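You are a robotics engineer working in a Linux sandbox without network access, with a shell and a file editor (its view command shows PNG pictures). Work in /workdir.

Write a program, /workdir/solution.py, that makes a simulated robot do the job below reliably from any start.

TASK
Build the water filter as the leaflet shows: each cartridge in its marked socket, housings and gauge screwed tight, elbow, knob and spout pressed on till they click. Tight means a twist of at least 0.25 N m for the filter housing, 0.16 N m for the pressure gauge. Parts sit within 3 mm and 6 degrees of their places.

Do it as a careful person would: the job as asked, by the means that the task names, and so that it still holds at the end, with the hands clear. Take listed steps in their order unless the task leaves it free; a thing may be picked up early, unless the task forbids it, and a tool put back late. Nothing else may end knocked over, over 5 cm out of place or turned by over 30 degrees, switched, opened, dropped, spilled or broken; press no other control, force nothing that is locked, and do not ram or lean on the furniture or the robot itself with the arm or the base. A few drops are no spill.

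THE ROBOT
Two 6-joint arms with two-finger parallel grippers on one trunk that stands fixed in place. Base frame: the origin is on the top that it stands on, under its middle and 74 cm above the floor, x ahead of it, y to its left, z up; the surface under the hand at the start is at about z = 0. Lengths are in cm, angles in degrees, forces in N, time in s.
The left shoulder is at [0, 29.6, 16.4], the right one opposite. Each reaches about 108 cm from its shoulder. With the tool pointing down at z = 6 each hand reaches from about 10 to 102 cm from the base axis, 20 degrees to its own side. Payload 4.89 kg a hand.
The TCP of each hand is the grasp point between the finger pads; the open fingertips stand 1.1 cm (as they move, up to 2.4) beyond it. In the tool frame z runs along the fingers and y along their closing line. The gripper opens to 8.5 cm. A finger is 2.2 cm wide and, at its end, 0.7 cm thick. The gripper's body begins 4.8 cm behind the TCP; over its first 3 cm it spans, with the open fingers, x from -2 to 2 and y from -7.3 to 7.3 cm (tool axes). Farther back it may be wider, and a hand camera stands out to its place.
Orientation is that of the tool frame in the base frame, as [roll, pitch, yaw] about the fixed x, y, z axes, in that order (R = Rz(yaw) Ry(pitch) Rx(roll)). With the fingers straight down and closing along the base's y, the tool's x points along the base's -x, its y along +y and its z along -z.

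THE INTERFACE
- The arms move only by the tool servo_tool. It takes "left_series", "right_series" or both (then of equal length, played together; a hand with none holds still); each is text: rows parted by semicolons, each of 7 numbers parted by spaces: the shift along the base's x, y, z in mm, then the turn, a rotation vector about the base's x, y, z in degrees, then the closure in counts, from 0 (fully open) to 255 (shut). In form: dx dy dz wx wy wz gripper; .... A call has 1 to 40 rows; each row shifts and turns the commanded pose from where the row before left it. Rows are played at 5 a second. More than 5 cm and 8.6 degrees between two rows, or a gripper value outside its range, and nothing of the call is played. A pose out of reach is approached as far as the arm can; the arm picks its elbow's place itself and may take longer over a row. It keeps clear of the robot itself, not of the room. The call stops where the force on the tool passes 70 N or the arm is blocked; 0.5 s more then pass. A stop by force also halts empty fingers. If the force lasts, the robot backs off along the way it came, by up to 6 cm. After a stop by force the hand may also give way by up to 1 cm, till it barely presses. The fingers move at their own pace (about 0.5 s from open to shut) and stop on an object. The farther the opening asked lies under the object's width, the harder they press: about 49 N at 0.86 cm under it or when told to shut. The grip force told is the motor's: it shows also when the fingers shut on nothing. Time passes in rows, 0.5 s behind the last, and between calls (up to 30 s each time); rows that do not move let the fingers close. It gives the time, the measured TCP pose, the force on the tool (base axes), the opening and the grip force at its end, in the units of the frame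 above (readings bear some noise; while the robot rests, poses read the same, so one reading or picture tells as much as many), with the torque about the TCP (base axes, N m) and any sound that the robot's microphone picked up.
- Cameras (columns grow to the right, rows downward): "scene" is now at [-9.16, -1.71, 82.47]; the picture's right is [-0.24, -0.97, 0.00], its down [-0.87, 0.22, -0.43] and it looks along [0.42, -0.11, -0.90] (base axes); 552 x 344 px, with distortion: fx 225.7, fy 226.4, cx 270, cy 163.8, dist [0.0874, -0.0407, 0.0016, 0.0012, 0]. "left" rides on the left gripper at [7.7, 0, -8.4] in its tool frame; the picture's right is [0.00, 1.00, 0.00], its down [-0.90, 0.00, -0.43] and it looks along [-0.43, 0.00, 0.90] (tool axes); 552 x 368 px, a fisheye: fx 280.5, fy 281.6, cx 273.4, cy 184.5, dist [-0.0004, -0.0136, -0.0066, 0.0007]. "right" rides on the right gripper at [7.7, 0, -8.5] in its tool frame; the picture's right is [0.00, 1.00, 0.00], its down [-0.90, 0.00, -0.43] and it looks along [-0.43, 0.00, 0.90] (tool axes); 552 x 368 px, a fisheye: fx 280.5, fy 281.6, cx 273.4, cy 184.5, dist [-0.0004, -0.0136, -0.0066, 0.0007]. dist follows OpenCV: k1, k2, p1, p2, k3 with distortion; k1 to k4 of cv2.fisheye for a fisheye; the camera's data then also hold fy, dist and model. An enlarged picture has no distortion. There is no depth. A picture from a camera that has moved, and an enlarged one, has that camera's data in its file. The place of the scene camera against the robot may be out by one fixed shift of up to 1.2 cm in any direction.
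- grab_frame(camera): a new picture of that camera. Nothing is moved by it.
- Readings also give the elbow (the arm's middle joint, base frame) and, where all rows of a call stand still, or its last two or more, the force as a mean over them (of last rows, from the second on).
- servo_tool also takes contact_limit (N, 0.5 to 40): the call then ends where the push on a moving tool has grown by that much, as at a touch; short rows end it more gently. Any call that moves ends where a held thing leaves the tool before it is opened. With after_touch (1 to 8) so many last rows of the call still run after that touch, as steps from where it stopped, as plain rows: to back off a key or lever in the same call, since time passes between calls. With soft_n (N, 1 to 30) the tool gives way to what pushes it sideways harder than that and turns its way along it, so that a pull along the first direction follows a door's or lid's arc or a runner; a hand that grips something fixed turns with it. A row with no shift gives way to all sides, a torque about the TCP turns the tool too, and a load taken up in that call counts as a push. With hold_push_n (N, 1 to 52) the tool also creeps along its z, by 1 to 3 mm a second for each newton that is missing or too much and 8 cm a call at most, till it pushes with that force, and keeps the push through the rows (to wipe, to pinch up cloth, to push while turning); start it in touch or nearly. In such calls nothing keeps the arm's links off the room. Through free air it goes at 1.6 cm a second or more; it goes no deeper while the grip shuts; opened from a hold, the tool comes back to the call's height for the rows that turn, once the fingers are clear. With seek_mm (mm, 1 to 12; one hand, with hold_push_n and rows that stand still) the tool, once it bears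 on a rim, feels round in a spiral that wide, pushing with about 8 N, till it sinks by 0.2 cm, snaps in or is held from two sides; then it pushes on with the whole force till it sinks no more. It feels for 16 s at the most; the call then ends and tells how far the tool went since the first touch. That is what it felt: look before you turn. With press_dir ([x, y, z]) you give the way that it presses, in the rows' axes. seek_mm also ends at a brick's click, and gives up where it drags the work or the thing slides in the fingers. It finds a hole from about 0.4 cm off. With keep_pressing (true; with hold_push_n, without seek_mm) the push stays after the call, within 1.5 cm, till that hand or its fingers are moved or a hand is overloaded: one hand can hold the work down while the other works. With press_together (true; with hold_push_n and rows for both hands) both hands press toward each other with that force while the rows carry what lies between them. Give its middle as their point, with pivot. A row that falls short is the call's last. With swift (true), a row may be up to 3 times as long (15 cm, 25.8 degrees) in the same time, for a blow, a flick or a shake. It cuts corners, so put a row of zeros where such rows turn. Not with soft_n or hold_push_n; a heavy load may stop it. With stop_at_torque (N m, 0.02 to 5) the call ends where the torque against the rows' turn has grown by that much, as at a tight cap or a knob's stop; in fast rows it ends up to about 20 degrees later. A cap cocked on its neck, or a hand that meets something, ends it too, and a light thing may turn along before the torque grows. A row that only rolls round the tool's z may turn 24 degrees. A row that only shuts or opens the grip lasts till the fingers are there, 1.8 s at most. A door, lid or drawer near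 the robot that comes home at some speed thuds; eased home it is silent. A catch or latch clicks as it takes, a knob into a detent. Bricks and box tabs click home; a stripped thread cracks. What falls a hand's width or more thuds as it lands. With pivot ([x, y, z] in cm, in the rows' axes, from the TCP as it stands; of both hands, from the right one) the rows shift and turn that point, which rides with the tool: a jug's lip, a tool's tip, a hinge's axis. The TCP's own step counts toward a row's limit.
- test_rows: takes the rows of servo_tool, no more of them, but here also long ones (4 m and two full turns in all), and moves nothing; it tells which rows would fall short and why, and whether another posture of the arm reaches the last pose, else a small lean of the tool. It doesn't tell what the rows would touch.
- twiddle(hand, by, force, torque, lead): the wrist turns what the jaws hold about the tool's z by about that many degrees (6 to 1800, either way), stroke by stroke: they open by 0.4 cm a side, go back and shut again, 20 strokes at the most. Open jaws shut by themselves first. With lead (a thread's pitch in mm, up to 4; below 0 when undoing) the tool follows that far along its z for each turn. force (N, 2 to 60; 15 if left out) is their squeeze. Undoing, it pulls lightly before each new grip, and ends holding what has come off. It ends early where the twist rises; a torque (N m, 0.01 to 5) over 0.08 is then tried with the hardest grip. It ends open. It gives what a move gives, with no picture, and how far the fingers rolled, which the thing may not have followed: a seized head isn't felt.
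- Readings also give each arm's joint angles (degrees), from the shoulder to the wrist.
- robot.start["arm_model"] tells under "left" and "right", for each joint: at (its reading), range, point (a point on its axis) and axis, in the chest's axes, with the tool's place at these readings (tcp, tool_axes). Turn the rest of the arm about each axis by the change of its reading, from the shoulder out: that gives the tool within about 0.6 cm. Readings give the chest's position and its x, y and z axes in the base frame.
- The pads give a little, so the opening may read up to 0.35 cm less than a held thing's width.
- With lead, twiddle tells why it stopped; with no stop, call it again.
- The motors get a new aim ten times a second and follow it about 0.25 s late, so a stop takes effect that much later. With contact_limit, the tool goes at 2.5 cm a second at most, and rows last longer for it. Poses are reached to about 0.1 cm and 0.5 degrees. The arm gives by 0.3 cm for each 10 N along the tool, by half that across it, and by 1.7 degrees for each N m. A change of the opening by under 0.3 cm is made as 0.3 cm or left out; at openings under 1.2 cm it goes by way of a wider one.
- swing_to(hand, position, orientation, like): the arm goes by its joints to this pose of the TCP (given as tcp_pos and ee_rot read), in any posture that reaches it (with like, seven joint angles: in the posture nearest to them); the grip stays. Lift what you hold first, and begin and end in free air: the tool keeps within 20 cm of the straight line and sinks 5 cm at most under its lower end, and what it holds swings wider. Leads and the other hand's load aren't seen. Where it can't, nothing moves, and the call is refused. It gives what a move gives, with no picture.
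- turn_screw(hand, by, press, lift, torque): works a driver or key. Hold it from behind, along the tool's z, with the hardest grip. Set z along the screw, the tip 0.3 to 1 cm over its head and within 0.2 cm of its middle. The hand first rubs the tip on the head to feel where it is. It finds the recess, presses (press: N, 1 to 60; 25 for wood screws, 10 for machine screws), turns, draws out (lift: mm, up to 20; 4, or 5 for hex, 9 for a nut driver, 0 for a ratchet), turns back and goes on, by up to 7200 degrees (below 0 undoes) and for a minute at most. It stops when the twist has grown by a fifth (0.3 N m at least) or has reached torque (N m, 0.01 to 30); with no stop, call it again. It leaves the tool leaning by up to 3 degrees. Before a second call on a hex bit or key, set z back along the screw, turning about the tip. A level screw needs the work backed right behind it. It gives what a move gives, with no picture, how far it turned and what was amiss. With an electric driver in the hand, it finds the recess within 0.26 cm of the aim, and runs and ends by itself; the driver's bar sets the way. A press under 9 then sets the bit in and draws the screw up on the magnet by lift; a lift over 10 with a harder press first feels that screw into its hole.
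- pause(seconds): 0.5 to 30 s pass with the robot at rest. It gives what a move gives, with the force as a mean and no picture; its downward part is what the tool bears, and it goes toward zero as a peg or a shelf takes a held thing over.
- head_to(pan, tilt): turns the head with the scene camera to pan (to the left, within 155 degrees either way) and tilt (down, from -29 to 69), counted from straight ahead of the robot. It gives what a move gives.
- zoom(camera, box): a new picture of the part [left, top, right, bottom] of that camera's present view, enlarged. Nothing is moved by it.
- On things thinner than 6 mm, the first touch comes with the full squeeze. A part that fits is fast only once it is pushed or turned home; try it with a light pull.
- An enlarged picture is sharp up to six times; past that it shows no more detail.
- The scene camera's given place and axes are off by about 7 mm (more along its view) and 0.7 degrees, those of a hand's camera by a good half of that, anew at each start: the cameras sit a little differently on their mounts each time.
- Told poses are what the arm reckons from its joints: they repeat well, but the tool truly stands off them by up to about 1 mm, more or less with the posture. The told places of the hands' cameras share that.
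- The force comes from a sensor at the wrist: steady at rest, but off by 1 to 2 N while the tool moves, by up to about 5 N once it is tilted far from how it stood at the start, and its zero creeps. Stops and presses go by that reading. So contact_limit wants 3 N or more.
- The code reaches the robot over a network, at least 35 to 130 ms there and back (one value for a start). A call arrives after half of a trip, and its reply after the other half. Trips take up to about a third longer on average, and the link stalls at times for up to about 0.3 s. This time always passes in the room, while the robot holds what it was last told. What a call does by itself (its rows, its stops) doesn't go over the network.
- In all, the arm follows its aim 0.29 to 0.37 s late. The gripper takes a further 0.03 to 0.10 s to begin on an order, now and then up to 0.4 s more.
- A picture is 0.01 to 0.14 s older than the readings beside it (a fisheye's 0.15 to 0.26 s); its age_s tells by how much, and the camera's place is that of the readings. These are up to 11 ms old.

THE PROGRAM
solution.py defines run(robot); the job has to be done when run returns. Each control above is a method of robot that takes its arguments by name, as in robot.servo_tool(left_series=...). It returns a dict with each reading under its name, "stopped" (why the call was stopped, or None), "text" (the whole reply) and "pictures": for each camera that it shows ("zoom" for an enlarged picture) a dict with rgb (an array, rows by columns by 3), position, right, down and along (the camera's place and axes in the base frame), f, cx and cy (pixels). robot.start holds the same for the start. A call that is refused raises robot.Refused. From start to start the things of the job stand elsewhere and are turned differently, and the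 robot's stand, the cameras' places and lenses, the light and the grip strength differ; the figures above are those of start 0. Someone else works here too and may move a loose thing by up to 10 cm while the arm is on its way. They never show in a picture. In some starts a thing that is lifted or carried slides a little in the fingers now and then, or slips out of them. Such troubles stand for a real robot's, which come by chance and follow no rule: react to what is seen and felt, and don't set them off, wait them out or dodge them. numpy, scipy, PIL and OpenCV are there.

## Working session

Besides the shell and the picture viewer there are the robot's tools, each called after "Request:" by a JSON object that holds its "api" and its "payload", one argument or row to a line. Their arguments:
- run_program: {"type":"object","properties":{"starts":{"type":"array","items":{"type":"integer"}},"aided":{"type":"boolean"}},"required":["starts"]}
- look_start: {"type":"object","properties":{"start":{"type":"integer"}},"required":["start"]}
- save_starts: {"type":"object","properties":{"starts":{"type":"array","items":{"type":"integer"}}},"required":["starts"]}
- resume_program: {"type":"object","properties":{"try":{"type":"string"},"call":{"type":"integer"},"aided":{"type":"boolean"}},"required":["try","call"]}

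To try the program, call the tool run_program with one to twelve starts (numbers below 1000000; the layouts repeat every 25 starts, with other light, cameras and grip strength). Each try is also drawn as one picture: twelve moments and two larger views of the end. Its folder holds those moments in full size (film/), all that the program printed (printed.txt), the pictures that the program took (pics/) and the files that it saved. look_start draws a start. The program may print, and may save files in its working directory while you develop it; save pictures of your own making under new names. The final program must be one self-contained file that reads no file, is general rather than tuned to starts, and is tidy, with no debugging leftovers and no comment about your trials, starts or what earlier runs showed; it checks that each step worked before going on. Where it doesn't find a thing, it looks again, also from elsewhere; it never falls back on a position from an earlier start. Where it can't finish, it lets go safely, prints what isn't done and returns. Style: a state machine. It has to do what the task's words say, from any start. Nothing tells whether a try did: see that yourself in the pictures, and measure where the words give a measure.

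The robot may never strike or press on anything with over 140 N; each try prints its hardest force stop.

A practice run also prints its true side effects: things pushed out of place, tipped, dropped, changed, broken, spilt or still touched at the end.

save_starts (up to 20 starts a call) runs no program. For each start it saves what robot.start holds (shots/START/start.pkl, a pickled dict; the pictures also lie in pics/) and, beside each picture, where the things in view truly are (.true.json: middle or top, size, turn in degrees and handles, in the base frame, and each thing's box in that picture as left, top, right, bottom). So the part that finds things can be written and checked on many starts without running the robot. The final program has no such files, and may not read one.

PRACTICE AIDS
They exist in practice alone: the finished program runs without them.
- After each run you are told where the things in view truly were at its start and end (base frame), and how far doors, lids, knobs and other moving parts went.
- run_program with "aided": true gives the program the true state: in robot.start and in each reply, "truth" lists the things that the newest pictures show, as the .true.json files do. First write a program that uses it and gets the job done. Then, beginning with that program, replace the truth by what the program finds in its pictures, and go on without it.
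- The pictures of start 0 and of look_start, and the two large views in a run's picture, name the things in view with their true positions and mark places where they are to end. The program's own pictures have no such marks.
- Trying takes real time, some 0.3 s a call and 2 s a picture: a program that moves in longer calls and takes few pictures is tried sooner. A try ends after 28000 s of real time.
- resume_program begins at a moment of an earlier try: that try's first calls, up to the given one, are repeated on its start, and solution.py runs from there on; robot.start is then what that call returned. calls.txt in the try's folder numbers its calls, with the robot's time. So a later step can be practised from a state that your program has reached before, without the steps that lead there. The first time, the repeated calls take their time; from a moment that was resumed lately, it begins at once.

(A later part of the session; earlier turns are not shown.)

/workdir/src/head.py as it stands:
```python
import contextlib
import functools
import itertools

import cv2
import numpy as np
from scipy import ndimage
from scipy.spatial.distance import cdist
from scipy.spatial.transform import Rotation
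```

```bash
cd /workdir; cat src/i_job.py
```

```text
# ----------------------------------------------------------------------------
# The job: a state machine. Each state does its part, checks it and gives the next state.
# ----------------------------------------------------------------------------
DOWN = [0, 0, -1]
TRIES = 8  # setbacks within one step before the robot gives up


class Job:
    def __init__(self, robot):
        self.rig = Rig(robot)
        self.eyes = Eyes(self.rig)
        self.planner = Planner(self.rig)
        self.steps = list(STEPS)
        self.setbacks = 0
        self.fast = False  # whether the part of this step was felt or heard to be fast
        self.part = self.hand = self.grip = self.watcher = None
        self.side_views = []
        self.shifted = []  # the things that were to be put out of a shoulder's way
        self.unloaded = np.zeros(3)

    def run(self):
        state = self.check_shoulders
        while state:
            try:
                state = state()
            except (Setback, self.rig.robot.Refused) as trouble:
                print("setback:", trouble)
                self.setbacks += 1
                state = self.recover if self.setbacks < TRIES else self.give_up

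    @property
    def step(self):
        return self.steps[0]

    def loose(self, kind):
        return [thing for thing in self.rig.standing(self.eyes.mounted) if thing.kind == kind]

    # --- getting to know the table ---
    def check_shoulders(self):
        self.rig.floor = UNSEEN_FLOOR
        for hand in HANDS:
            self.eyes.check_shoulder(hand)
        return self.survey

    def survey(self):
        rig, eyes = self.rig, self.eyes
        views = eyes.overview(all_round(24) if self.setbacks else -EZ)
        tall, rig.things = [thing for thing in rig.things if thing.doubt], []
        found = eyes.discover("base", views, TABLE, 1, 0.1)
        eyes.discover("leaflet", views, BACK, 1, 0.0)
        rig.things += tall
        if not found:
            raise Setback("the base isn't to be seen")
        base, rig.floor = found[0][1], TRAVEL_FLOOR + 1
        for hand in HANDS:
            if eyes.calibrate(hand, base, views) < GLIMPSED:
                raise Setback(f"the {hand} camera doesn't make out the base")
        for thing in filter(rig.cramps, tall):
            views += eyes.look(thing.centre, 24, 30, all_round(36), skip=[thing])
        eyes.base, rig.things, rig.floor = base, [base], TRAVEL_FLOOR
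        found = eyes.discover("leaflet", views, BACK, 1, 0.0)
        for kind, count in eyes.missing().items():
            found += eyes.discover(kind, views, TABLE, count, 0.1)
        for score, thing in found:
            if score < SEEN and thing.kind not in FURNITURE and not eyes.examine(thing):
                eyes.forget(thing)
        return self.next_step

    def search(self):
        """Looks for all that isn't accounted for: round where it was, then all over the table."""
        eyes = self.eyes
        for views, spots in eyes.sweeps():
            eyes.take_stock(views)
            for kind, count in eyes.missing().items():
                if kind in FURNITURE:
                    eyes.discover(kind, views, spots, count, 0.4)
                else:
                    eyes.discover(kind, views, spots, count, 0.2, eyes.examine, tumbled=True)
            if not eyes.missing():
                break
        eyes.lost.clear()
        if not self.loose(self.step.kind):
            print(f"no {self.step.kind} is to be found")
            return self.give_up
        return self.next_step

    # --- fetching a part ---
    def next_step(self):
        rig, eyes = self.rig, self.eyes
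        self.part, self.fast = None, False
        if not self.steps:
            return self.finish
        if self.setbacks >= TRIES:
            return self.give_up
        if eyes.lost or not self.loose(self.step.kind):
            return self.search
        for thing in filter(rig.cramps, rig.standing([*eyes.mounted, *self.shifted])):
            if thing.kind in TALL and self.planner.pick(thing):
                self.part = thing
                self.shifted.append(thing)
                return self.locate
        self.part = min(self.loose(self.step.kind), key=lambda thing: norm(thing.centre - eyes.base.centre))
        return self.locate

    def locate(self):
        self.side_views = self.eyes.examine(self.part)
        if not self.side_views:
            raise Setback(f"the {self.part.kind} isn't where it was")
        return self.pick

    def pick(self):
        rig, part = self.rig, self.part
        choice = self.planner.pick(part, self.step if part.kind == self.step.kind else None, self.eyes.base)
        if not choice:
            raise Setback(f"neither hand can take the {part.kind}")
        self.hand, self.grip, part.T, leads_on = choice
        hand, away = self.hand, -(part.T @ self.grip.T)[:3, 2]
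        rig.jaws(hand, self.grip.opening)
        rig.approach(hand, part.T @ self.grip.T, away)
        rig.feel(hand, shifted(part.T @ self.grip.T, 5 * away))
        view = self.eyes.cameras[hand].view(part.centre, 2 * part.shape.reach + 4)
        if self.eyes.follow(part, [view], 0.4) < SEEN or self.eyes.follow(part, self.side_views + [view], 0.3) < SEEN:
            raise Setback(f"the {part.kind} isn't where it was")
        self.grasp(hand, self.grip)
        rig.hold(hand, part, self.grip)
        if rig.feel(hand, shifted(rig.tool(hand), 2 * EZ), 0.4, 7):
            self.let_go()
            raise Setback(f"the {part.kind} is stuck")
        rig.withdraw(hand, unit(away + EZ))
        return self.onward() if leads_on else self.set_aside

    def onward(self):
        return self.carry if self.grip.way == "top" and self.mount_plan()[0] < np.inf else self.pass_over

    def grasp(self, hand, grip):
        """Feels its way in to the part from close by, and shuts on it."""
        rig, goal = self.rig, self.part.T @ grip.T
        inward, self.unloaded = goal[:3, 2], rig.force(hand)
        deeper = 0.3 * (self.part.kind == "gasket")  # down to what it lies on
        touched = rig.line(hand, shifted(goal, -3.5 * inward), 0.5)["stopped"] or rig.feel(hand, shifted(goal, -inward), 0.4, 4)
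        touched = touched or rig.feel(hand, shifted(goal, deeper * inward), 0.1, 3.5)
        if touched:
            rig.ease(hand, self.unloaded)
        if (goal - rig.tool(hand))[:3, 3] @ inward > 0.3:
            raise Setback(f"the {hand} hand met something on its way to the {self.part.kind}")
        rig.jaws(hand, grip.squeeze)
        if not -0.35 < rig.gap(hand) - grip.width < 0.35 or rig.gap(hand) < grip.squeeze + 0.15:
            raise Setback(f"the {hand} hand has no proper hold on the {self.part.kind}")

    def mount_plan(self):
        in_hand = self.rig.load[self.hand][1]
        return self.planner.mount(self.hand, self.part, inv(in_hand), self.grip.opening, self.step, self.eyes.base)

    def pass_over(self):
        rig, eyes, part = self.rig, self.eyes, self.part
        giver, taker = self.hand, OTHER[self.hand]
        taken, place = self.planner.meeting(giver, self.grip, self.step, eyes.base)
        rig.make_way(giver, rig.arms[giver].solve(place @ inv(rig.load[giver][1])))
        rig.travel(giver, place @ inv(rig.load[giver][1]))
        rig.jaws(taker, taken.opening)
        rig.travel(taker, part.T @ taken.T @ pose(-8 * EZ))
        for spread, back in ((0.8, 4.5), (0.3, 3.5)):
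            views = [camera.view(part.centre, 2 * part.shape.reach + 4) for camera in eyes.cameras.values()]
            eyes.weigh_up(giver, views, spread)
            rig.line(taker, part.T @ taken.T @ pose(-back * EZ), 1.0)
        self.grasp(taker, taken)
        rig.load[giver] = None
        rig.hold(taker, part, taken)
        rig.jaws(giver, self.grip.opening)
        self.hand, self.grip = taker, taken
        rig.line(giver, rig.tool(giver) @ pose(-9 * EZ), 1.0)
        return self.carry

    def set_aside(self):
        """Puts the part down on open table, to be taken afresh."""
        rig, hand, part = self.rig, self.hand, self.part
        place = self.planner.resting_place(hand, self.grip.opening)
        goal = place @ inv(rig.load[hand][1])
        rig.approach(hand, shifted(goal, 0.5 * EZ), EZ)
        self.unloaded = rig.force(hand)
        if not rig.feel(hand, shifted(goal, 1.5 * EZ)):
            rig.feel(hand, shifted(goal, -1.5 * EZ), 0.2, 3.5)
        self.let_go()
        part.T = rested(part.kind, part.T, [])
        rig.withdraw(hand, -rig.tool(hand)[:3, 2], 4.0)
        self.setbacks += part.kind == self.step.kind
        return self.next_step

    # --- mounting it ---
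    def over_seat(self, height):
        """The tool's pose at which the held part stands straight over its seat, with its foot at a height."""
        seat = self.step.seat(self.eyes.base, height)
        if self.part.shape.round:
            seat[:3, :3] = rot_between(self.part.T[:3, 2], EZ) @ self.part.T[:3, :3]
        return seat @ inv(self.rig.load[self.hand][1])

    def carry(self):
        rig, eyes, hand, step = self.rig, self.eyes, self.hand, self.step
        cost, spin = self.mount_plan()
        if cost == np.inf:
            raise Setback(f"the {hand} hand can't bring the {self.part.kind} to its seat")
        low = step.seat(eyes.base, step.rim + 1) @ spin @ inv(rig.load[hand][1])
        rig.approach(hand, low, EZ)
        self.watch([rig.joints(hand), rig.arms[hand].solve(low)])
        return self.aim

    def watch(self, others):
        """Brings the free hand's camera to where it sees the seat from the side, clear of the working arm's postures."""
        eyes, step = self.eyes, self.step
        own_side = yaw_of(self.rig.tool(self.hand)[:3, 0]) + 180
        wanted = [sight_line(own_side + turn, 55) for turn in (70, -70, 110, -110)]
        port = step.seat(eyes.base, step.rim + 0.5)[:3, 3]
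        self.watcher = eyes.station(port, 24, wanted, (OTHER[self.hand],), skip=[eyes.base, *self.under()], others=others)

    def under(self):
        """The parts that are already in the seat of this step."""
        seat = self.step.seat(self.eyes.base, 0)[:2, 3]
        return [thing for thing in self.eyes.mounted if norm(thing.T[:2, 3] - seat) < 1]

    def seat_views(self):
        seat = self.step.seat(self.eyes.base, self.step.home)[:3, 3]
        size = max(22, 2 * norm(self.part.centre - seat) + 12)
        cameras = [self.eyes.cameras[self.hand]] + [self.watcher] * bool(self.watcher)
        return [camera.view((seat + self.part.centre) / 2, size) for camera in cameras]

    def sight(self, spread):
        """Measures how the held part stands to the base."""
        views = self.seat_views()
        if self.eyes.anchor(views, spread) < GLIMPSED:
            raise Setback("the base isn't where it was")
        self.eyes.weigh_up(self.hand, [view.closer(self.part) for view in views], spread)

    def aim(self):
        rig, hand = self.rig, self.hand
        self.sight(0.9)
        rig.line(hand, self.over_seat(self.part.T[2, 3]), 1.0)
        for _ in range(4):
            goal = self.over_seat(self.step.rim + 1)
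            if rig.feel(hand, goal):
                raise Setback(f"the {self.part.kind} met something above its seat")
            rig.settle(hand, goal)
            self.sight(0.3)
            shift, turn = difference(self.part.T, self.over_seat(self.part.T[2, 3]) @ rig.load[hand][1])
            if norm(shift) < 0.2 and norm(turn) < 3:
                rig.settle(hand, self.over_seat(self.step.rim + 0.6))
                return self.insert
        raise Setback(f"the {self.part.kind} won't stay over its seat")

    def push(self, newtons, count=6, **options):
        return self.rig.stand(self.hand, count, hold_push_n=newtons, press_dir=DOWN, **options)

    def let_go(self):
        rig = self.rig
        rig.ease(self.hand, self.unloaded)
        rig.load[self.hand] = None
        rig.jaws(self.hand, max(self.grip.width + 1.0, 1.6))

    def insert(self):
        rig, hand, step = self.rig, self.hand, self.step
        self.unloaded, rig.clicked = rig.force(hand), False
        rig.feel(hand, self.over_seat(step.home - 0.2), 0.12, 3.5)
        for options in ({}, {}, {"seek_mm": 5}) if step.fastening != "strip down" else ():
            self.push(9, **options)
            if self.part.T[2, 3] < step.entered:
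                break
        if self.part.T[2, 3] > step.entered:
            raise Setback(f"the {self.part.kind} doesn't go into its seat")
        if step.fastening == "screw":
            self.start_thread()
        elif step.fastening != "strip down":
            for newtons in (22, 35, 50)[:3 if step.kind == "spout" else 2]:
                if not rig.clicked:
                    self.push(newtons)
        self.let_go()
        self.eyes.mounted.append(self.part)
        self.fast = step.fastening == "click" and rig.clicked
        self.clear_of_part()
        return self.inspect if self.fast else self.fastening()

    def fastening(self):
        return {"strip down": self.strip_down, "screw": self.screw}.get(self.step.fastening, self.press)

    def start_thread(self):
        """Gives the part its first turn in the grip that brought it."""
        rig, hand = self.rig, self.hand
        poses = np.array([turned(rig.tool(hand), -5 * k * EZ, self.part.T[:3, 3]) for k in range(1, 19)])
        Q = rig.arms[hand].solve(poses)
        rig.make_way(hand, Q, stay=True)
        good = (rig.room(hand, Q, self.grip.opening, None, [self.part]) > 0.4) & (np.abs(Q[:, 5] - rig.joints(hand)[5]) < 120)
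        if good[0]:
            rig.play(hand, list(poses[:int(np.cumprod(good).sum())]), hold_push_n=9, press_dir=DOWN)

    def stand_over(self, point, gap):
        """The hand, its poses all round and their costs for working on the part with the fingertips round a point."""
        point = point + fingertip(gap) * EZ
        self.hand, poses, costs = self.planner.upright(point, gap, (self.hand, OTHER[self.hand]), [self.part, self.eyes.base])
        return poses, costs + np.abs(self.rig.arms[self.hand].solve(poses)[:, 5] - self.rig.joints(self.hand)[5]) / 10

    def come_down(self, goal, gap, above):
        """Brings the empty hand, at an opening, to a little above a pose."""
        rig, hand = self.rig, self.hand
        rig.jaws(hand, gap)
        rig.travel(hand, shifted(goal, above * EZ))
        rig.settle(hand, shifted(goal, above * EZ))
        self.unloaded = rig.force(hand)

    def clear_of_part(self):
        """Draws the open hand straight back, till its fingers are above the part."""
        rig, hand = self.rig, self.hand
        top = apply(self.part.T, self.part.shape.skin)[:, 2].max()
        away = -rig.tool(hand)[:3, 2]
        rig.line(hand, shifted(rig.tool(hand), max(top + 4.5 - rig.tool(hand)[2, 3], 0) / away[2] * away), 1.0)

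    def strip_down(self):
        """Strips the gasket down its collar with the fingertips, from two sides."""
        rig = self.rig
        poses, costs = self.stand_over(self.step.top(self.eyes.base), 5.3)
        first = int(np.argmin(np.nan_to_num(costs + np.roll(costs, -6), nan=np.inf)))
        for goal in (poses[first], poses[(first + 6) % 24]):
            for gap in (5.25, 5.7):
                self.come_down(goal, gap, 2.2)
                rig.feel(self.hand, shifted(goal, -0.4 * EZ), 0.2, 12)
                if self.lift_off(goal) < 0.3:
                    break
            else:
                raise Setback("the gasket doesn't go down its collar")
        self.fast = True
        return self.inspect

    def lift_off(self, goal):
        """Takes the fingertips off the part. Gives how far above a pose they stood."""
        rig, hand = self.rig, self.hand
        high = rig.tool(hand)[2, 3] - goal[2, 3]
        rig.ease(hand, self.unloaded)
        rig.line(hand, shifted(goal, (max(high, 0) + 2.5) * EZ), 1.0)
        return high

    def touch_top(self):
        """Sets the shut fingertips on the part in its seat. Gives the pose they have there once it is home."""
        rig, step = self.rig, self.step
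        poses, costs = self.stand_over(step.top(self.eyes.base), 0.0)
        goal = poses[np.nanargmin(costs)]
        self.come_down(goal, 0.0, step.rim - step.home + 0.8)
        rig.feel(self.hand, shifted(goal, -0.8 * EZ), 0.2, 4)
        if not -0.5 < rig.tool(self.hand)[2, 3] - goal[2, 3] < step.entered - step.home + 0.15:
            self.lift_off(goal)
            self.eyes.forget(self.part)
            raise Setback(f"the {step.kind} isn't in its seat")
        return goal

    def press(self):
        """Presses the part home with the shut fingertips."""
        rig, step = self.rig, self.step
        goal = self.touch_top()
        self.push(50 if norm((goal - step.seat(self.eyes.base, 0))[:2, 3]) < 1 else 20, 8)
        for _ in range(2 * (step.fastening == "click" and step.kind != "spout")):
            if not rig.clicked:
                self.push(52, 12)
        if self.lift_off(goal) > 0.25 or (step.fastening == "click" and not rig.clicked):
            raise Setback(f"the {self.part.kind} doesn't go home")
        return self.tick_off

    def screw(self):
        """Turns the part stroke by stroke in a light grip, which slips before the thread can strip, till it is tight."""
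        rig, step = self.rig, self.step
        width, height, depth = HOLDS[step.kind]["top"]
        poses, costs = self.stand_over(step.seat(self.eyes.base, step.home + height - depth + 0.2)[:3, 3], width + 1.0)
        hand, rolls = self.hand, self.rig.arms[self.hand].solve(poses)[:, 5]
        runs = [np.cumprod([np.isfinite(costs[k - j]) and abs(rolls[k - j] - rolls[k]) < 170 for j in range(11)]).sum()
                for k in range(24)]
        first = int(np.argmax(runs - np.nan_to_num(costs) / 1000))
        start, stroke = poses[first], 15 * (runs[first] - 1)
        if stroke < 30:
            raise Setback(f"there is no room to turn the {step.kind}")
        rig.make_way(hand, rig.arms[hand].solve(poses[first - np.arange(runs[first])]))
        self.come_down(start, width + 1.0, 4.0)
        if rig.feel(hand, start, 0.4):
            raise Setback(f"the {hand} hand met something on its way to the {step.kind}")
        free = rig.torque(hand)[2]
        for _ in range(int(2200 / stroke)):
            rig.jaws(hand, width - 0.3)
            T = rig.aims[hand]
            turn = [turned(shifted(T, -0.1 * k / stroke * EZ), -k * EZ) for k in np.arange(7.5, stroke + 1, 7.5)]
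            if rig.play(hand, turn, stop_at_torque=0.8 * step.tight)["stopped"]:
                self.fast = self.tighten(free, turn[-1])
            else:  # a hand that is off the part's axis is dragged round it
                orbit = (rot(-stroke * EZ) - np.eye(3))[:2, :2]
                off = np.linalg.solve(orbit, (rig.tool(hand) - T)[:2, 3]) * min(stroke / 150, 1) ** 2
                start, rig.aims[hand] = shifted(start, -np.append(off, 0).clip(-0.1, 0.1)), turn[-1]
            rig.play(hand, [width + 1.0] + ([] if self.fast else between(rig.aims[hand], start, int(stroke / 22) + 1)))
            if self.fast:
                self.clear_of_part()
                return self.inspect
            rig.settle(hand, start)
        raise Setback(f"the {step.kind} doesn't come tight")

    def tighten(self, free, limit):
        """Creeps on in a firmer grip till the twist is well over what is asked. Tells whether it got there."""
        rig, hand = self.rig, self.hand
        rig.jaws(hand, HOLDS[self.step.kind]["top"][0] - 0.6)
        twists = [0.0]
        while len(twists) < 20 and difference(rig.tool(hand), limit)[1][2] < 8:
            rig.play(hand, [turned(rig.aims[hand], -1.2 * EZ)])
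            twists.append(rig.torque(hand)[2] - free)
            if min(twists[-2:]) > 1.4 * self.step.tight:
                return True
        return False

    def inspect(self):
        """Makes sure that the part is in its seat and, if it is to be fast by now, all the way down."""
        step, part = self.step, self.part
        part.T = step.seat(self.eyes.base, step.home)
        high = self.see_gasket() if step.kind == "gasket" else self.lift_off(self.touch_top())
        if not self.fast:
            return self.fastening()
        if high > 0.3:
            self.fast = False
            raise Setback(f"the {part.kind} isn't all the way down")
        return self.tick_off

    def see_gasket(self):
        """Looks from one side after another till the gasket shows round its collar. Gives how high it stands."""
        eyes, part = self.eyes, self.part
        self.rig.withdraw(self.hand, EZ)
        for wanted in (all_round(36), *[sight_line(side, 36) for side in (0, 120, 240)]):
            views = eyes.look(part.centre, 24, 24, wanted, (self.hand, OTHER[self.hand]), skip=[eyes.base, part])
            if views and eyes.anchor(views, 0.5) > GLIMPSED:
                score, shift = eyes.seating(part, [views[0].closer(part)])
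                if score > GLIMPSED and norm(shift[:2]) < 0.6:
                    return shift[2]
        eyes.forget(part)
        raise Setback("the gasket isn't round its collar")

    def tick_off(self):
        self.part.T = self.step.seat(self.eyes.base, self.step.home)
        self.rig.withdraw(self.hand, EZ)
        self.steps.pop(0)
        self.setbacks = 0
        return self.next_step

    # --- when something has gone wrong ---
    def free(self, hand):
        """Gets a hand out into free air; it lets go of a part that is stuck."""
        rig = self.rig
        if rig.load[hand] and abs(rig.gap(hand) - self.grip.width) > 0.4:
            rig.load[hand] = None
        if rig.room(hand, rig.joints(hand), floor=rig.floor, margin=-100)[0] > TRAVEL_ROOM:
            return
        if rig.load[hand] and rig.feel(hand, shifted(rig.tool(hand), 2 * EZ), 0.3, 8):
            self.let_go()
        if not rig.load[hand]:
            rig.jaws(hand, rig.gap(hand) + 1.0)
            rig.withdraw(hand, -rig.tool(hand)[:3, 2])
        rig.withdraw(hand, EZ)

    def recover(self):
        """Frees the hands, looks how things stand and takes up the step again from there."""
        rig, eyes, part = self.rig, self.eyes, self.part
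        for hand in sorted(HANDS, key=lambda hand: bool(rig.load[hand])):
            self.free(hand)
        held = any(rig.load.values())
        at_seat = eyes.base and part in rig.things and norm((part.T - self.step.seat(eyes.base, 0))[:2, 3]) < 1
        if part in rig.things and not held and not at_seat:
            eyes.forget(part)
        if rig.bumped or (part and part.kind in TALL and part not in rig.things):
            for hand in (hand for hand in HANDS if not rig.load[hand]):
                eyes.check_shoulder(hand)
            rig.bumped = False
        if not eyes.base:
            return self.survey
        if (held or at_seat) and not eyes.refind_base():
            raise Setback("the base isn't to be seen")
        if held:
            return self.onward() if part.kind == self.step.kind and self.setbacks % 3 else self.set_aside
        if not at_seat:
            return self.next_step
        eyes.mounted = [thing for thing in eyes.mounted if thing is not part]
        if self.setbacks % 3 == 0 and not self.fast and part.kind != "gasket":  # it is taken out and put in afresh
            return self.locate
        eyes.mounted.append(part)
        return self.inspect

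    def give_up(self):
        """Puts down what is held, clears the hands away and tells what is left undone."""
        for action in (*[functools.partial(self.free, hand) for hand in HANDS], self.set_aside, self.finish):
            try:
                if action != self.set_aside or any(self.rig.load.values()):
                    action()
            except (Setback, self.rig.robot.Refused) as trouble:
                print("setback:", trouble)
        print("not done:", ", ".join(step.kind for step in self.steps))
        return None

    def finish(self):
        for hand in HANDS:
            self.rig.travel(hand, self.rig.parks(hand)[0], polite=True)
        return None


def run(robot):
    Job(robot).run()
```

```bash
cd /workdir; cat dev/dry.py; cat dev/all.sh; cat dev/ed.py; cat dev/w.py; cat dev/mk.sh
```

```text
# kinematic dry run with true perception:  python3 dev/dry.py [-v] layouts...
import sys,glob,json,pickle,time,traceback
for f in ['/workdir/src/head.py']+sorted(glob.glob('/workdir/src/[a-i]_*.py')): exec(compile(open(f).read(),f,'exec'))
np.set_printoptions(suppress=True,precision=1,linewidth=200)
NAMES={'filter base':'base','rubber gasket':'gasket','sediment cartridge':'sediment','carbon cartridge':'carbon','mineral cartridge':'mineral','filter housing':'housing','mesh strainer':'strainer','inlet elbow':'elbow','pressure gauge':'gauge','tap knob':'knob','swan-neck spout':'spout','water filter leaflet':'leaflet','gasket rest':'rest','fittings board':'board'}
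def truth_of(n):
    seen={}
    for s in (n,n+25,n+50):
      for f in glob.glob('/workdir/shots/%d/pics/*.true.json'%s):
        d=json.load(open(f))
        for t in (d if isinstance(d,list) else d['things']):
            if t['name'] in NAMES and abs(t['centre'][1])<85: seen[t['name'],round(t['centre'][0]/2+.26),round(t['centre'][1]/2+.26)]=t
    for f in glob.glob('/workdir/runs/*_start%d/view_[1-7]?_*.pkl'%n)[:40]:
        for t in pickle.load(open(f,'rb')).get('truth') or []:
            if t['name'] in NAMES and abs(t['centre'][1])<85: seen[t['name'],round(t['centre'][0]/2+.26),round(t['centre'][1]/2+.26)]=t
    return list(seen.values())
def to_thing(t):
    k=NAMES[t['name']]; R=np.eye(3); yaw=t['yaw']
    if t['tilt']>45 and k!='leaflet': R=RESTS[k][0] if k in('elbow','spout') else LYING
    if k=='elbow': yaw+=180
    if k=='spout' and t['tilt']>45 and t['centre'][2]>1.2: R=rot([t['tilt'],0,0])
    T=pose((0,0,0),rot([0,0,yaw])@R); T[:3,3]=t['centre']-apply(T,SHAPES[k].centre)
    T[2,3]-=min(apply(T,SHAPES[k].skin)[:,2].min(),0); return Thing(k,T)
def layout(n):
    out=[]
    for t in map(to_thing,truth_of(n)):
        if all(o.kind!=t.kind or norm(o.centre-t.centre)>3 for o in out) and sum(o.kind==t.kind for o in out)<KIT[t.kind]: out.append(t)
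    g=[t for t in out if t.kind=='gasket']
    if not any(t.kind=='rest' for t in out) and len(g)==3: out.append(Thing('rest',pose(np.mean([t.centre for t in g],0)*[1,1,0],g[0].T[:3,:3])))
    return out
class Dry:
    Refused=type('Refused',(Exception,),{})
    def __init__(s,n):
        s.start=pickle.load(open('/workdir/shots/%d/start.pkl'%n,'rb')); s.r={k:v for k,v in s.start.items() if k!='pictures'}; s.r['text']=''; s.n=0; s.hold={'left':0,'right':0}; s.T={}; s.r['time']=0
    def servo_tool(s,**a):
        h='left' if 'left_series' in a else 'right'; rig=s.job.rig; T=rig.aims[h]; s.n+=1; s.r['text']=''
        for row in a[h+'_series'].split(';'):
            v=np.array(row.split(),float); T2=shifted(turned(T,v[3:6]),v[:3]/10); q=rig.arms[h].solve(T2); s.r['time']+=0.2
            if norm(v[:3])>50 or (norm(v[3:6])>8.6 and not(norm(v[3:6])<24 and angle_between(np.abs(v[3:6]),np.abs(T[:3,2]))<1)): raise s.Refused('row too long %s'%v)
            if not np.isfinite(q).all(): s.r['text']='out of reach'; s.say('REACH',h,T2[:3,3]); break
            if np.abs(q-np.delete(s.r[h+'_joint angles'],2)).max()>60: s.say('JUMP',h,q)
            T=T2; s.r[h+'_joint angles']=np.insert(q,2,0); gap=8.5*(1-v[6]/255)
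            if gap>s.hold[h]: s.hold[h]=0
            s.r[h+'_finger_gap']=max(gap,s.hold[h])
            for t in s.true:
                if t.kind in TALL and t in rig.standing()+[t]*(t not in rig.things) and np.min(rig.arms[h].shoulder_gaps([q[0]],t))<0: s.say('SHOULDER',h,t.kind)
        s.r[h+'_tcp_pos']=T[:3,3].copy(); s.r[h+'_ee_rot']=Rotation.from_matrix(T[:3,:3]).as_euler('xyz',degrees=True); s.r['time']+=0.7
        return dict(s.r,stopped='torque' if 'stop_at_torque' in a else None)
    def head_to(s,**a): return dict(s.r)
    def say(s,*a):
        m=' '.join(map(str,a))
        if m not in s.notes: s.notes.append(m)
class V:
    def __init__(s,c): s.camera=c
    def closer(s,t): return s
    def expect(s,t): pass
    def share(s,t): return 1
Camera.view=lambda s,p,z: V(s); Camera.learn_table=lambda s,v: None; HeadCamera.face=lambda s,p: None
Eyes.follow=Eyes.weigh_up=Eyes.anchor=lambda s,*a,**k: 0.8
Eyes.seating=lambda s,*a,**k:(0.8,np.zeros(3))
def discover(s,kind,views,spots,count,least,confirm=None,tumbled=False):
    new=[t for t in s.rig.robot.true if t.kind==kind and t not in s.rig.things and np.linalg.norm(spots-t.centre[:2],axis=1).min()<1][:count]
    s.rig.things+=new; [confirm(t) for t in new if confirm]; return [(0.8,t) for t in new]
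Eyes.discover=discover; Eyes.take_stock=lambda s,v: None
def calibrate(s,hand,base,overview):
    away=-90 if hand=='left' else 90; n=sum(len(s.look(base.centre,30,d,sight_line(az,sl),(hand,),yaw,[base])) for az,sl,d,yaw in ((0,0,40,0),(0,0,24,180),(away,36,30,away+180),(away+120,36,30,away+300),(away-120,36,30,away+60)))
    if n<4: s.rig.robot.say('calib',hand,n)
    return 0.8
Eyes.calibrate=calibrate
_g=Job.grasp
def grasp(s,hand,grip):
    j=s.rig.jaws
    def jaws(h,g): s.rig.robot.hold[h]=grip.width; return j(h,g)
    s.rig.jaws=jaws
    try: _g(s,hand,grip)
    finally: del s.rig.jaws
    s.rig.robot.trail.append('%s%s%.0f'%(hand[0].upper(),grip.way[0],(25*grip.cost)**.5))
Job.grasp=grasp
def push(s,*a,**k): s.rig.clicked=True
_tt=Job.touch_top
def touch_top(s):
    f=s.rig.feel; s.rig.feel=lambda h,g,*a: f(h,shifted(g,0.8*EZ),*a)
    try: return _tt(s)
    finally: del s.rig.feel
Job.touch_top=touch_top
Job.push=push; Job.tighten=lambda s,*a: True
def wrapped(name,after):
    f=getattr(Job,name)
    def g(s,*a): r=f(s,*a); after(s,r); return r
    g.__name__=name; setattr(Job,name,g)
wrapped('carry',lambda s,r: s.watcher or s.rig.robot.trail.append('nowatch'))
wrapped('survey',lambda s,r: [setattr(t,'doubt',0.0) for t in s.rig.things])
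wrapped('set_aside',lambda s,r: s.rig.robot.trail.append('ASIDE'))
wrapped('next_step',lambda s,r: s.steps and s.rig.robot.trail.append('|'+s.step.kind[:3]))
_rec=Job.recover
def recover(s):
    e=s.rig.robot.exc; s.rig.robot.trail.append('!'+'>'.join(x.name for x in traceback.extract_tb(e.__traceback__) if x.name not in('g','run')))
    if DEBUG: DEBUG(s,e)
    return _rec(s)
Job.recover=recover; DEBUG=None
def dry(n,change=None):
    rb=Dry(n); rb.true=layout(n); rb.notes=[]; rb.trail=[]; job=rb.job=Job(rb); t0=time.process_time()
    if change: change(job,rb.true)
    kinds=[t.kind for t in rb.true]; lack=[k for k,c in KIT.items() if kinds.count(k)<c]
    job.steps=[st for i,st in enumerate(job.steps) if sum(x.kind==st.kind for x in job.steps[:i])<kinds.count(st.kind)]
    KIT0=dict(KIT); KIT.update({k:kinds.count(k) for k in KIT}); out=[]
    globals()['print']=lambda *a: (setattr(rb,'exc',a[-1]),out.append(' '.join(map(str,a))[:90]))
    count=[0]; ns=job.next_step
    def limited():
        count[0]+=1
        if count[0]>40: raise RuntimeError('loop')
        return ns()
    job.next_step=limited
    try: job.run()
    except Exception as e: out.append('CRASH '+repr(e)+str([(x.name,x.lineno) for x in traceback.extract_tb(e.__traceback__)][-4:]))
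    del globals()['print']; KIT.update(KIT0)
    tr=' '.join(rb.trail).replace(' |','|'); print(n,'OK' if not job.steps else 'FAIL','t%.0f cpu%.0f'%(rb.r['time'],time.process_time()-t0),'lack',lack,tr[:330] if VERB or job.steps else ' '.join(x for x in tr.split('|') if 'ASIDE' in x or 'nowatch' in x or '!' in x or 't5' in x)[:260],rb.notes[:4] or '',list(dict.fromkeys(out))[:4] or '',flush=True)
    return job
VERB='-v' in sys.argv
if __name__=='__main__' and sys.argv[0].endswith('dry.py'):
    for n in [int(a) for a in sys.argv[1:] if a.isdigit()]: dry(n)
def assembled(n,k):
    rb=Dry(n); rb.true=layout(n); rb.notes=[]; rb.trail=[]; job=rb.job=Job(rb)
    base=[t for t in rb.true if t.kind=='base'][0]; job.eyes.base=base
    things=list(rb.true)
    for st in STEPS[:k]:
        t=([t for t in things if t.kind==st.kind and t not in job.eyes.mounted] or [Thing(st.kind,None)])[0]; t.T=st.seat(base,st.home); job.eyes.mounted.append(t)
        if t not in things: things.append(t)
    job.rig.things=things; job.steps=STEPS[k:]
    return job
def why(rig,hand,q,other=None):
    other=rig.parks(OTHER[hand])[-1] if other is None else other
    if not np.isfinite(q).all(): return 'ik'
    a,b,r=rig.arms[hand].links(q); c,d,_=rig.arms[OTHER[hand]].links(other); i,j=SELF_PAIRS
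    s=segment_gaps(a[i],b[i],a[j],b[j])-r[i]-r[j]-3.7; p=segment_gaps(a[3:,None],b[3:,None],POLE[0],POLE[1])-r[3:,None]-POLE[2]-2; o=segment_gaps(a[:,None],b[:,None],c,d)-r[:,None]-r-ARMS_APART
    k=np.unravel_index(p.argmin(),p.shape)
    return 'self%d-%d %.1f pole%d-%d %.1f oth %.1f all %.1f'%(i[s.argmin()],j[s.argmin()],s.min(),k[0]+3,k[1],p.min(),o.min(),rig.arm_margin(hand,q[None],other[None])[0])
#!/bin/bash
# all.sh layouts... : dry runs on two cores
cd /workdir; export OMP_NUM_THREADS=1 OPENBLAS_NUM_THREADS=1
printf '%s\n' "$@" | xargs -P 2 -n 1 python3 dev/dry.py
def sub(p,a,b):
    s=open(p).read(); assert s.count(a)==1,(p,a,s.count(a)); open(p,'w').write(s.replace(a,b))
def span(p,a,b,new):
    s=open(p).read(); i=s.index(a); j=s.index(b,i) if b else len(s); open(p,'w').write(s[:i]+new+s[j:])
A,B,P,C,M,V,F,G,H,J=['/workdir/src/'+x for x in 'a_geometry.py b_shapes.py b_z_parts.py c_arms.py d_motion.py e_views.py f_match.py g_grips.py h_eyes.py i_job.py'.split()]
W='/workdir/dev/w.py'


# ---- development wrapper: logs, state snapshots, resume ----
import pickle,time,traceback,os,sys,io
RESUME=None
NAMES={'base':'filter base','gasket':'rubber gasket','sediment':'sediment cartridge','carbon':'carbon cartridge','mineral':'mineral cartridge','housing':'filter housing','strainer':'mesh strainer','elbow':'inlet elbow','gauge':'pressure gauge','knob':'tap knob','spout':'swan-neck spout','leaflet':'water filter leaflet','rest':'gasket rest','board':'fittings board'}
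np.set_printoptions(suppress=True,precision=2,linewidth=200)
class Counted:
    def __init__(s,robot,n=0): s._r=robot; s.n=n; s.start=robot.start; s.Refused=robot.Refused; s.pics=0
    def __getattr__(s,k):
        if k.startswith('_'): raise AttributeError(k)
        f=getattr(s._r,k)
        def g(**a):
            s.n+=1; r=f(**a); s.last=r
            if k=='servo_tool': trace(s,a,r)
            return r
        return g
LOG=None
def log(*a): print(*a,file=LOG,flush=True)
def trace(s,a,r):
    h='left' if 'left_series' in a else 'right'; o={k:v for k,v in a.items() if 'series' not in k and k!='press_dir'}
    ex=[x.replace(' the force on the tool changed by as much as was asked; the commanded pose now lies on the row\'s line, as far along as',' touch')[:170] for x in r['text'].split('\n') if not x.startswith(('time:','left_','right_','chest','head pan','left joints','right joints'))]
    log('      #%d %s n%d'%(s.n,h[0],a[h+'_series'].count(';')+1),*['%s=%s'%(k[:6],v) for k,v in o.items()],r[h+'_tcp_pos'],r[h+'_ee_rot'],'F',r[h+'_force'],'T',r[h+'_ft_torque'],'g',r[h+'_finger_gap'],r[h+'_grasp_force'],ex or '')
def err(rig,th):
    c=[t for t in rig.readings.get('truth') or [] if t['name']==NAMES[th.kind]]
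    if not c: return ''
    t=min(c,key=lambda t:norm(t['centre']-th.centre)); return 'err %s'%(th.centre-t['centre'])
def spy(cls,name,show):
    f=getattr(cls,name)
    def g(s,*a,**k):
        pre=show(s,a,None,None); r=f(s,*a,**k); log('   ',name,'#%d'%s.rig.robot.n,show(s,a,r,pre)); return r
    setattr(cls,name,g)
def dd(A,B): a,b=difference(A,B); return '%s %s'%(a,b.round(1))
spy(Eyes,'follow',lambda s,a,r,p: a[0].T.copy() if p is None else '%s %.2f views %d at %s moved %s %s'%(a[0].kind,r,len(a[1]),a[0].centre,dd(p,a[0].T),err(s.rig,a[0])))
spy(Eyes,'weigh_up',lambda s,a,r,p: s.rig.load[a[0]][1].copy() if p is None else '%.2f views %d in-hand change %s foot %s %s'%(r,len(a[1]),dd(p,s.rig.load[a[0]][1]),s.rig.load[a[0]][0].T[:3,3],err(s.rig,s.rig.load[a[0]][0])))
spy(Eyes,'anchor',lambda s,a,r,p: s.base.T.copy() if p is None else '%.2f moved %s nudges %s %s'%(r,dd(p,s.base.T),[str(apply(v.carrier@inv(v.tools[v.camera.name]),s.rig.tool(a[0][0].camera.name)[:3,3]*[1,1,0]+4*EZ)-s.rig.tool(a[0][0].camera.name)[:3,3]*[1,1,0]-4*EZ) for v in a[0]],err(s.rig,s.base)))
spy(Eyes,'calibrate',lambda s,a,r,p: 1 if p is None else '%s %.2f error %s base %s'%(a[0],r,dd(np.eye(4),s.cameras[a[0]].error),a[1].centre))
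spy(Eyes,'seating',lambda s,a,r,p: 1 if p is None else '%s %.2f views %d off %s %s'%(a[0].kind,r[0],len(a[1]),r[1],err(s.rig,a[0])))
spy(Job,'lift_off',lambda s,a,r,p: 1 if p is None else 'high %.2f'%r)
spy(Eyes,'forget',lambda s,a,r,p: 1 if p is None else '%s %s %s'%(a[0].kind,a[0].centre,err(s.rig,a[0])))
spy(Planner,'pick',lambda s,a,r,p: 1 if p is None else r and '%s %s lean %.0f on %s'%(r[0],r[1].way,(25*r[1].cost)**.5,r[3]))
spy(Planner,'meeting',lambda s,a,r,p: 1 if p is None else 'lean %.0f at %s'%((25*r[0].cost)**.5,r[1][:3,3]))
spy(Job,'push',lambda s,a,r,p: 1 if p is None else '%s N foot %.2f (entered %.2f home %.2f) click %s'%(a[0],s.part.T[2,3],s.step.entered,s.step.home,s.rig.clicked))
spy(Job,'tighten',lambda s,a,r,p: 1 if p is None else str(r))
_find=find
def find(kind,*a,**k):
    t=time.process_time(); r=_find(kind,*a,**k); log('    find',kind,['%.2f %s'%(s,apply(T,SHAPES[kind].centre).round(1)) for s,T in r[:5 if KIT[kind]>1 else 3]],'%.0fs'%(time.process_time()-t)); return r
class Pick(pickle.Pickler):
    def persistent_id(s,o):
        if isinstance(o,Counted): return 'robot'
        if isinstance(o,Shape): return ('shape',[k for k,v in SHAPES.items() if v is o][0])
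        if isinstance(o,Step): return ('step',STEPS.index(o))
        if isinstance(o,type) and o.__name__ in globals() and globals()[o.__name__] is o: return ('class',o.__name__)
        if isinstance(o,View):
            if not hasattr(o,'file'):
                o.file=os.path.abspath('view_%d_%d.pkl'%(o.call,id(o)%1000))
                pickle.dump({k:(cv2.imencode('.png',v)[1] if k=='rgb' else v) for k,v in o.__dict__.items() if k not in('camera','logs','colours','edge_distance','range')},open(o.file,'wb'))
            return ('view',os.path.basename(o.file),o.camera)
class Unpick(pickle.Unpickler):
    def persistent_load(s,p):
        if p=='robot': return s.robot
        if p[0]=='view':
            v=View.__new__(View); v.__dict__.update(pickle.load(open([d+'/'+p[1] for d in s.dirs if os.path.exists(d+'/'+p[1])][0],'rb'))); v.rgb=cv2.imdecode(v.rgb,-1); v.camera=p[2]; del v.file; return v
        return {'shape':SHAPES,'step':STEPS,'class':globals()}[p[0]][p[1]]
RECENT=[]
_vinit=View.__init__
def vinit(s,picture,camera): _vinit(s,picture,camera); s.call=camera.rig.robot.n; s.truth=camera.rig.readings.get('truth'); RECENT.append(s)
View.__init__=vinit
def snapshot(job,name):
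    keep=job.rig.readings; job.rig.readings={k:v for k,v in keep.items() if k!='pictures'}; job.recent=list(RECENT); RECENT.clear()
    lenses={c:c.lens for c in (*job.eyes.cameras.values(),job.eyes.head)}
    for c,l in lenses.items(): c.lens=dict(l,rgb=np.zeros(l['rgb'].shape[:2]+(0,)))
    Pick(open('state_%d_%s.pkl'%(job.rig.robot.n,name),'wb')).dump(job); job.rig.readings=keep
def restore(folder,call,name,robot):
    import glob
    d=(glob.glob('/workdir/runs/%s'%folder) or glob.glob('/workdir/runs/%s*'%folder))[0]; u=Unpick(open(glob.glob('%s/state_%d_%s.pkl'%(d,call,name))[0],'rb')); u.robot=robot; u.dirs=[d]; return u.load()
STATES=[k for k in 'check_shoulders survey next_step locate pick pass_over set_aside carry aim insert strip_down press screw inspect tick_off recover search finish give_up make_room refind_base take_stock'.split() if hasattr(Job,k)]
def logged(name):
    f=getattr(Job,name)
    def g(s):
        snapshot(s,name); log('%s #%d t%.0f cpu%.0f %s'%(name.upper(),s.rig.robot.n,s.rig.readings['time'],time.process_time(),s.steps[0].kind if s.steps else ''))
        try: return f(s)
        except BaseException as e:
            log('  !!',repr(e),[(x.name,x.lineno) for x in traceback.extract_tb(e.__traceback__) if x.name!='g']); print('  in',name,'#%d'%s.rig.robot.n)
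            try: snapshot(s,'failed')
            except Exception: pass
            raise
    g.__name__=name; setattr(Job,name,g)
for k in STATES: logged(k)
def run(robot):
    global LOG
    LOG=open('log.txt','w')
    if RESUME:
        job=restore(*RESUME[:3],Counted(robot,RESUME[1])); first=getattr(job,RESUME[2]); job.check_shoulders=first; Job.__getstate__=lambda s:{k:v for k,v in s.__dict__.items() if k!='check_shoulders'}
    else: job=Job(Counted(robot))
    for o,k,v in ((job,'fast',False),(job.eyes,'lost',[]),(job,'shifted',[]),(job.rig,'came_by',{h:[] for h in HANDS}),(job.rig,'bumped',False),*[(t,'doubt',0.0) for t in job.rig.things]): o.__dict__.setdefault(k,v)
    job.rig.__dict__.setdefault('clicked',False); job.rig.__dict__.setdefault('aims',{h:job.rig.tool(h) for h in HANDS})
    if job.eyes.base:
        for th in job.rig.things: u,_,vt=np.linalg.svd(th.T[:3,:3]); th.T=pose(th.T[:3,3],u@vt)
    if 'before' in globals(): before(job)
    job.run(); import resource; print('end #%d t%.0f cpu%.0f left %d mem %d'%(job.rig.robot.n,job.rig.readings['time'],time.process_time(),len(job.steps),resource.getrusage(0).ru_maxrss/1e3))
#!/bin/bash
# mk.sh [folder call state] [extra.py]
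cd /workdir; dev/build.sh solution.py dev/w.py
if [ -n "$3" ]; then echo "RESUME=('$1',$2,'$3')" >> solution.py; shift 3; fi
[ -n "$1" ] && cat "$1" >> solution.py
python3 -m py_compile solution.py && echo built
```

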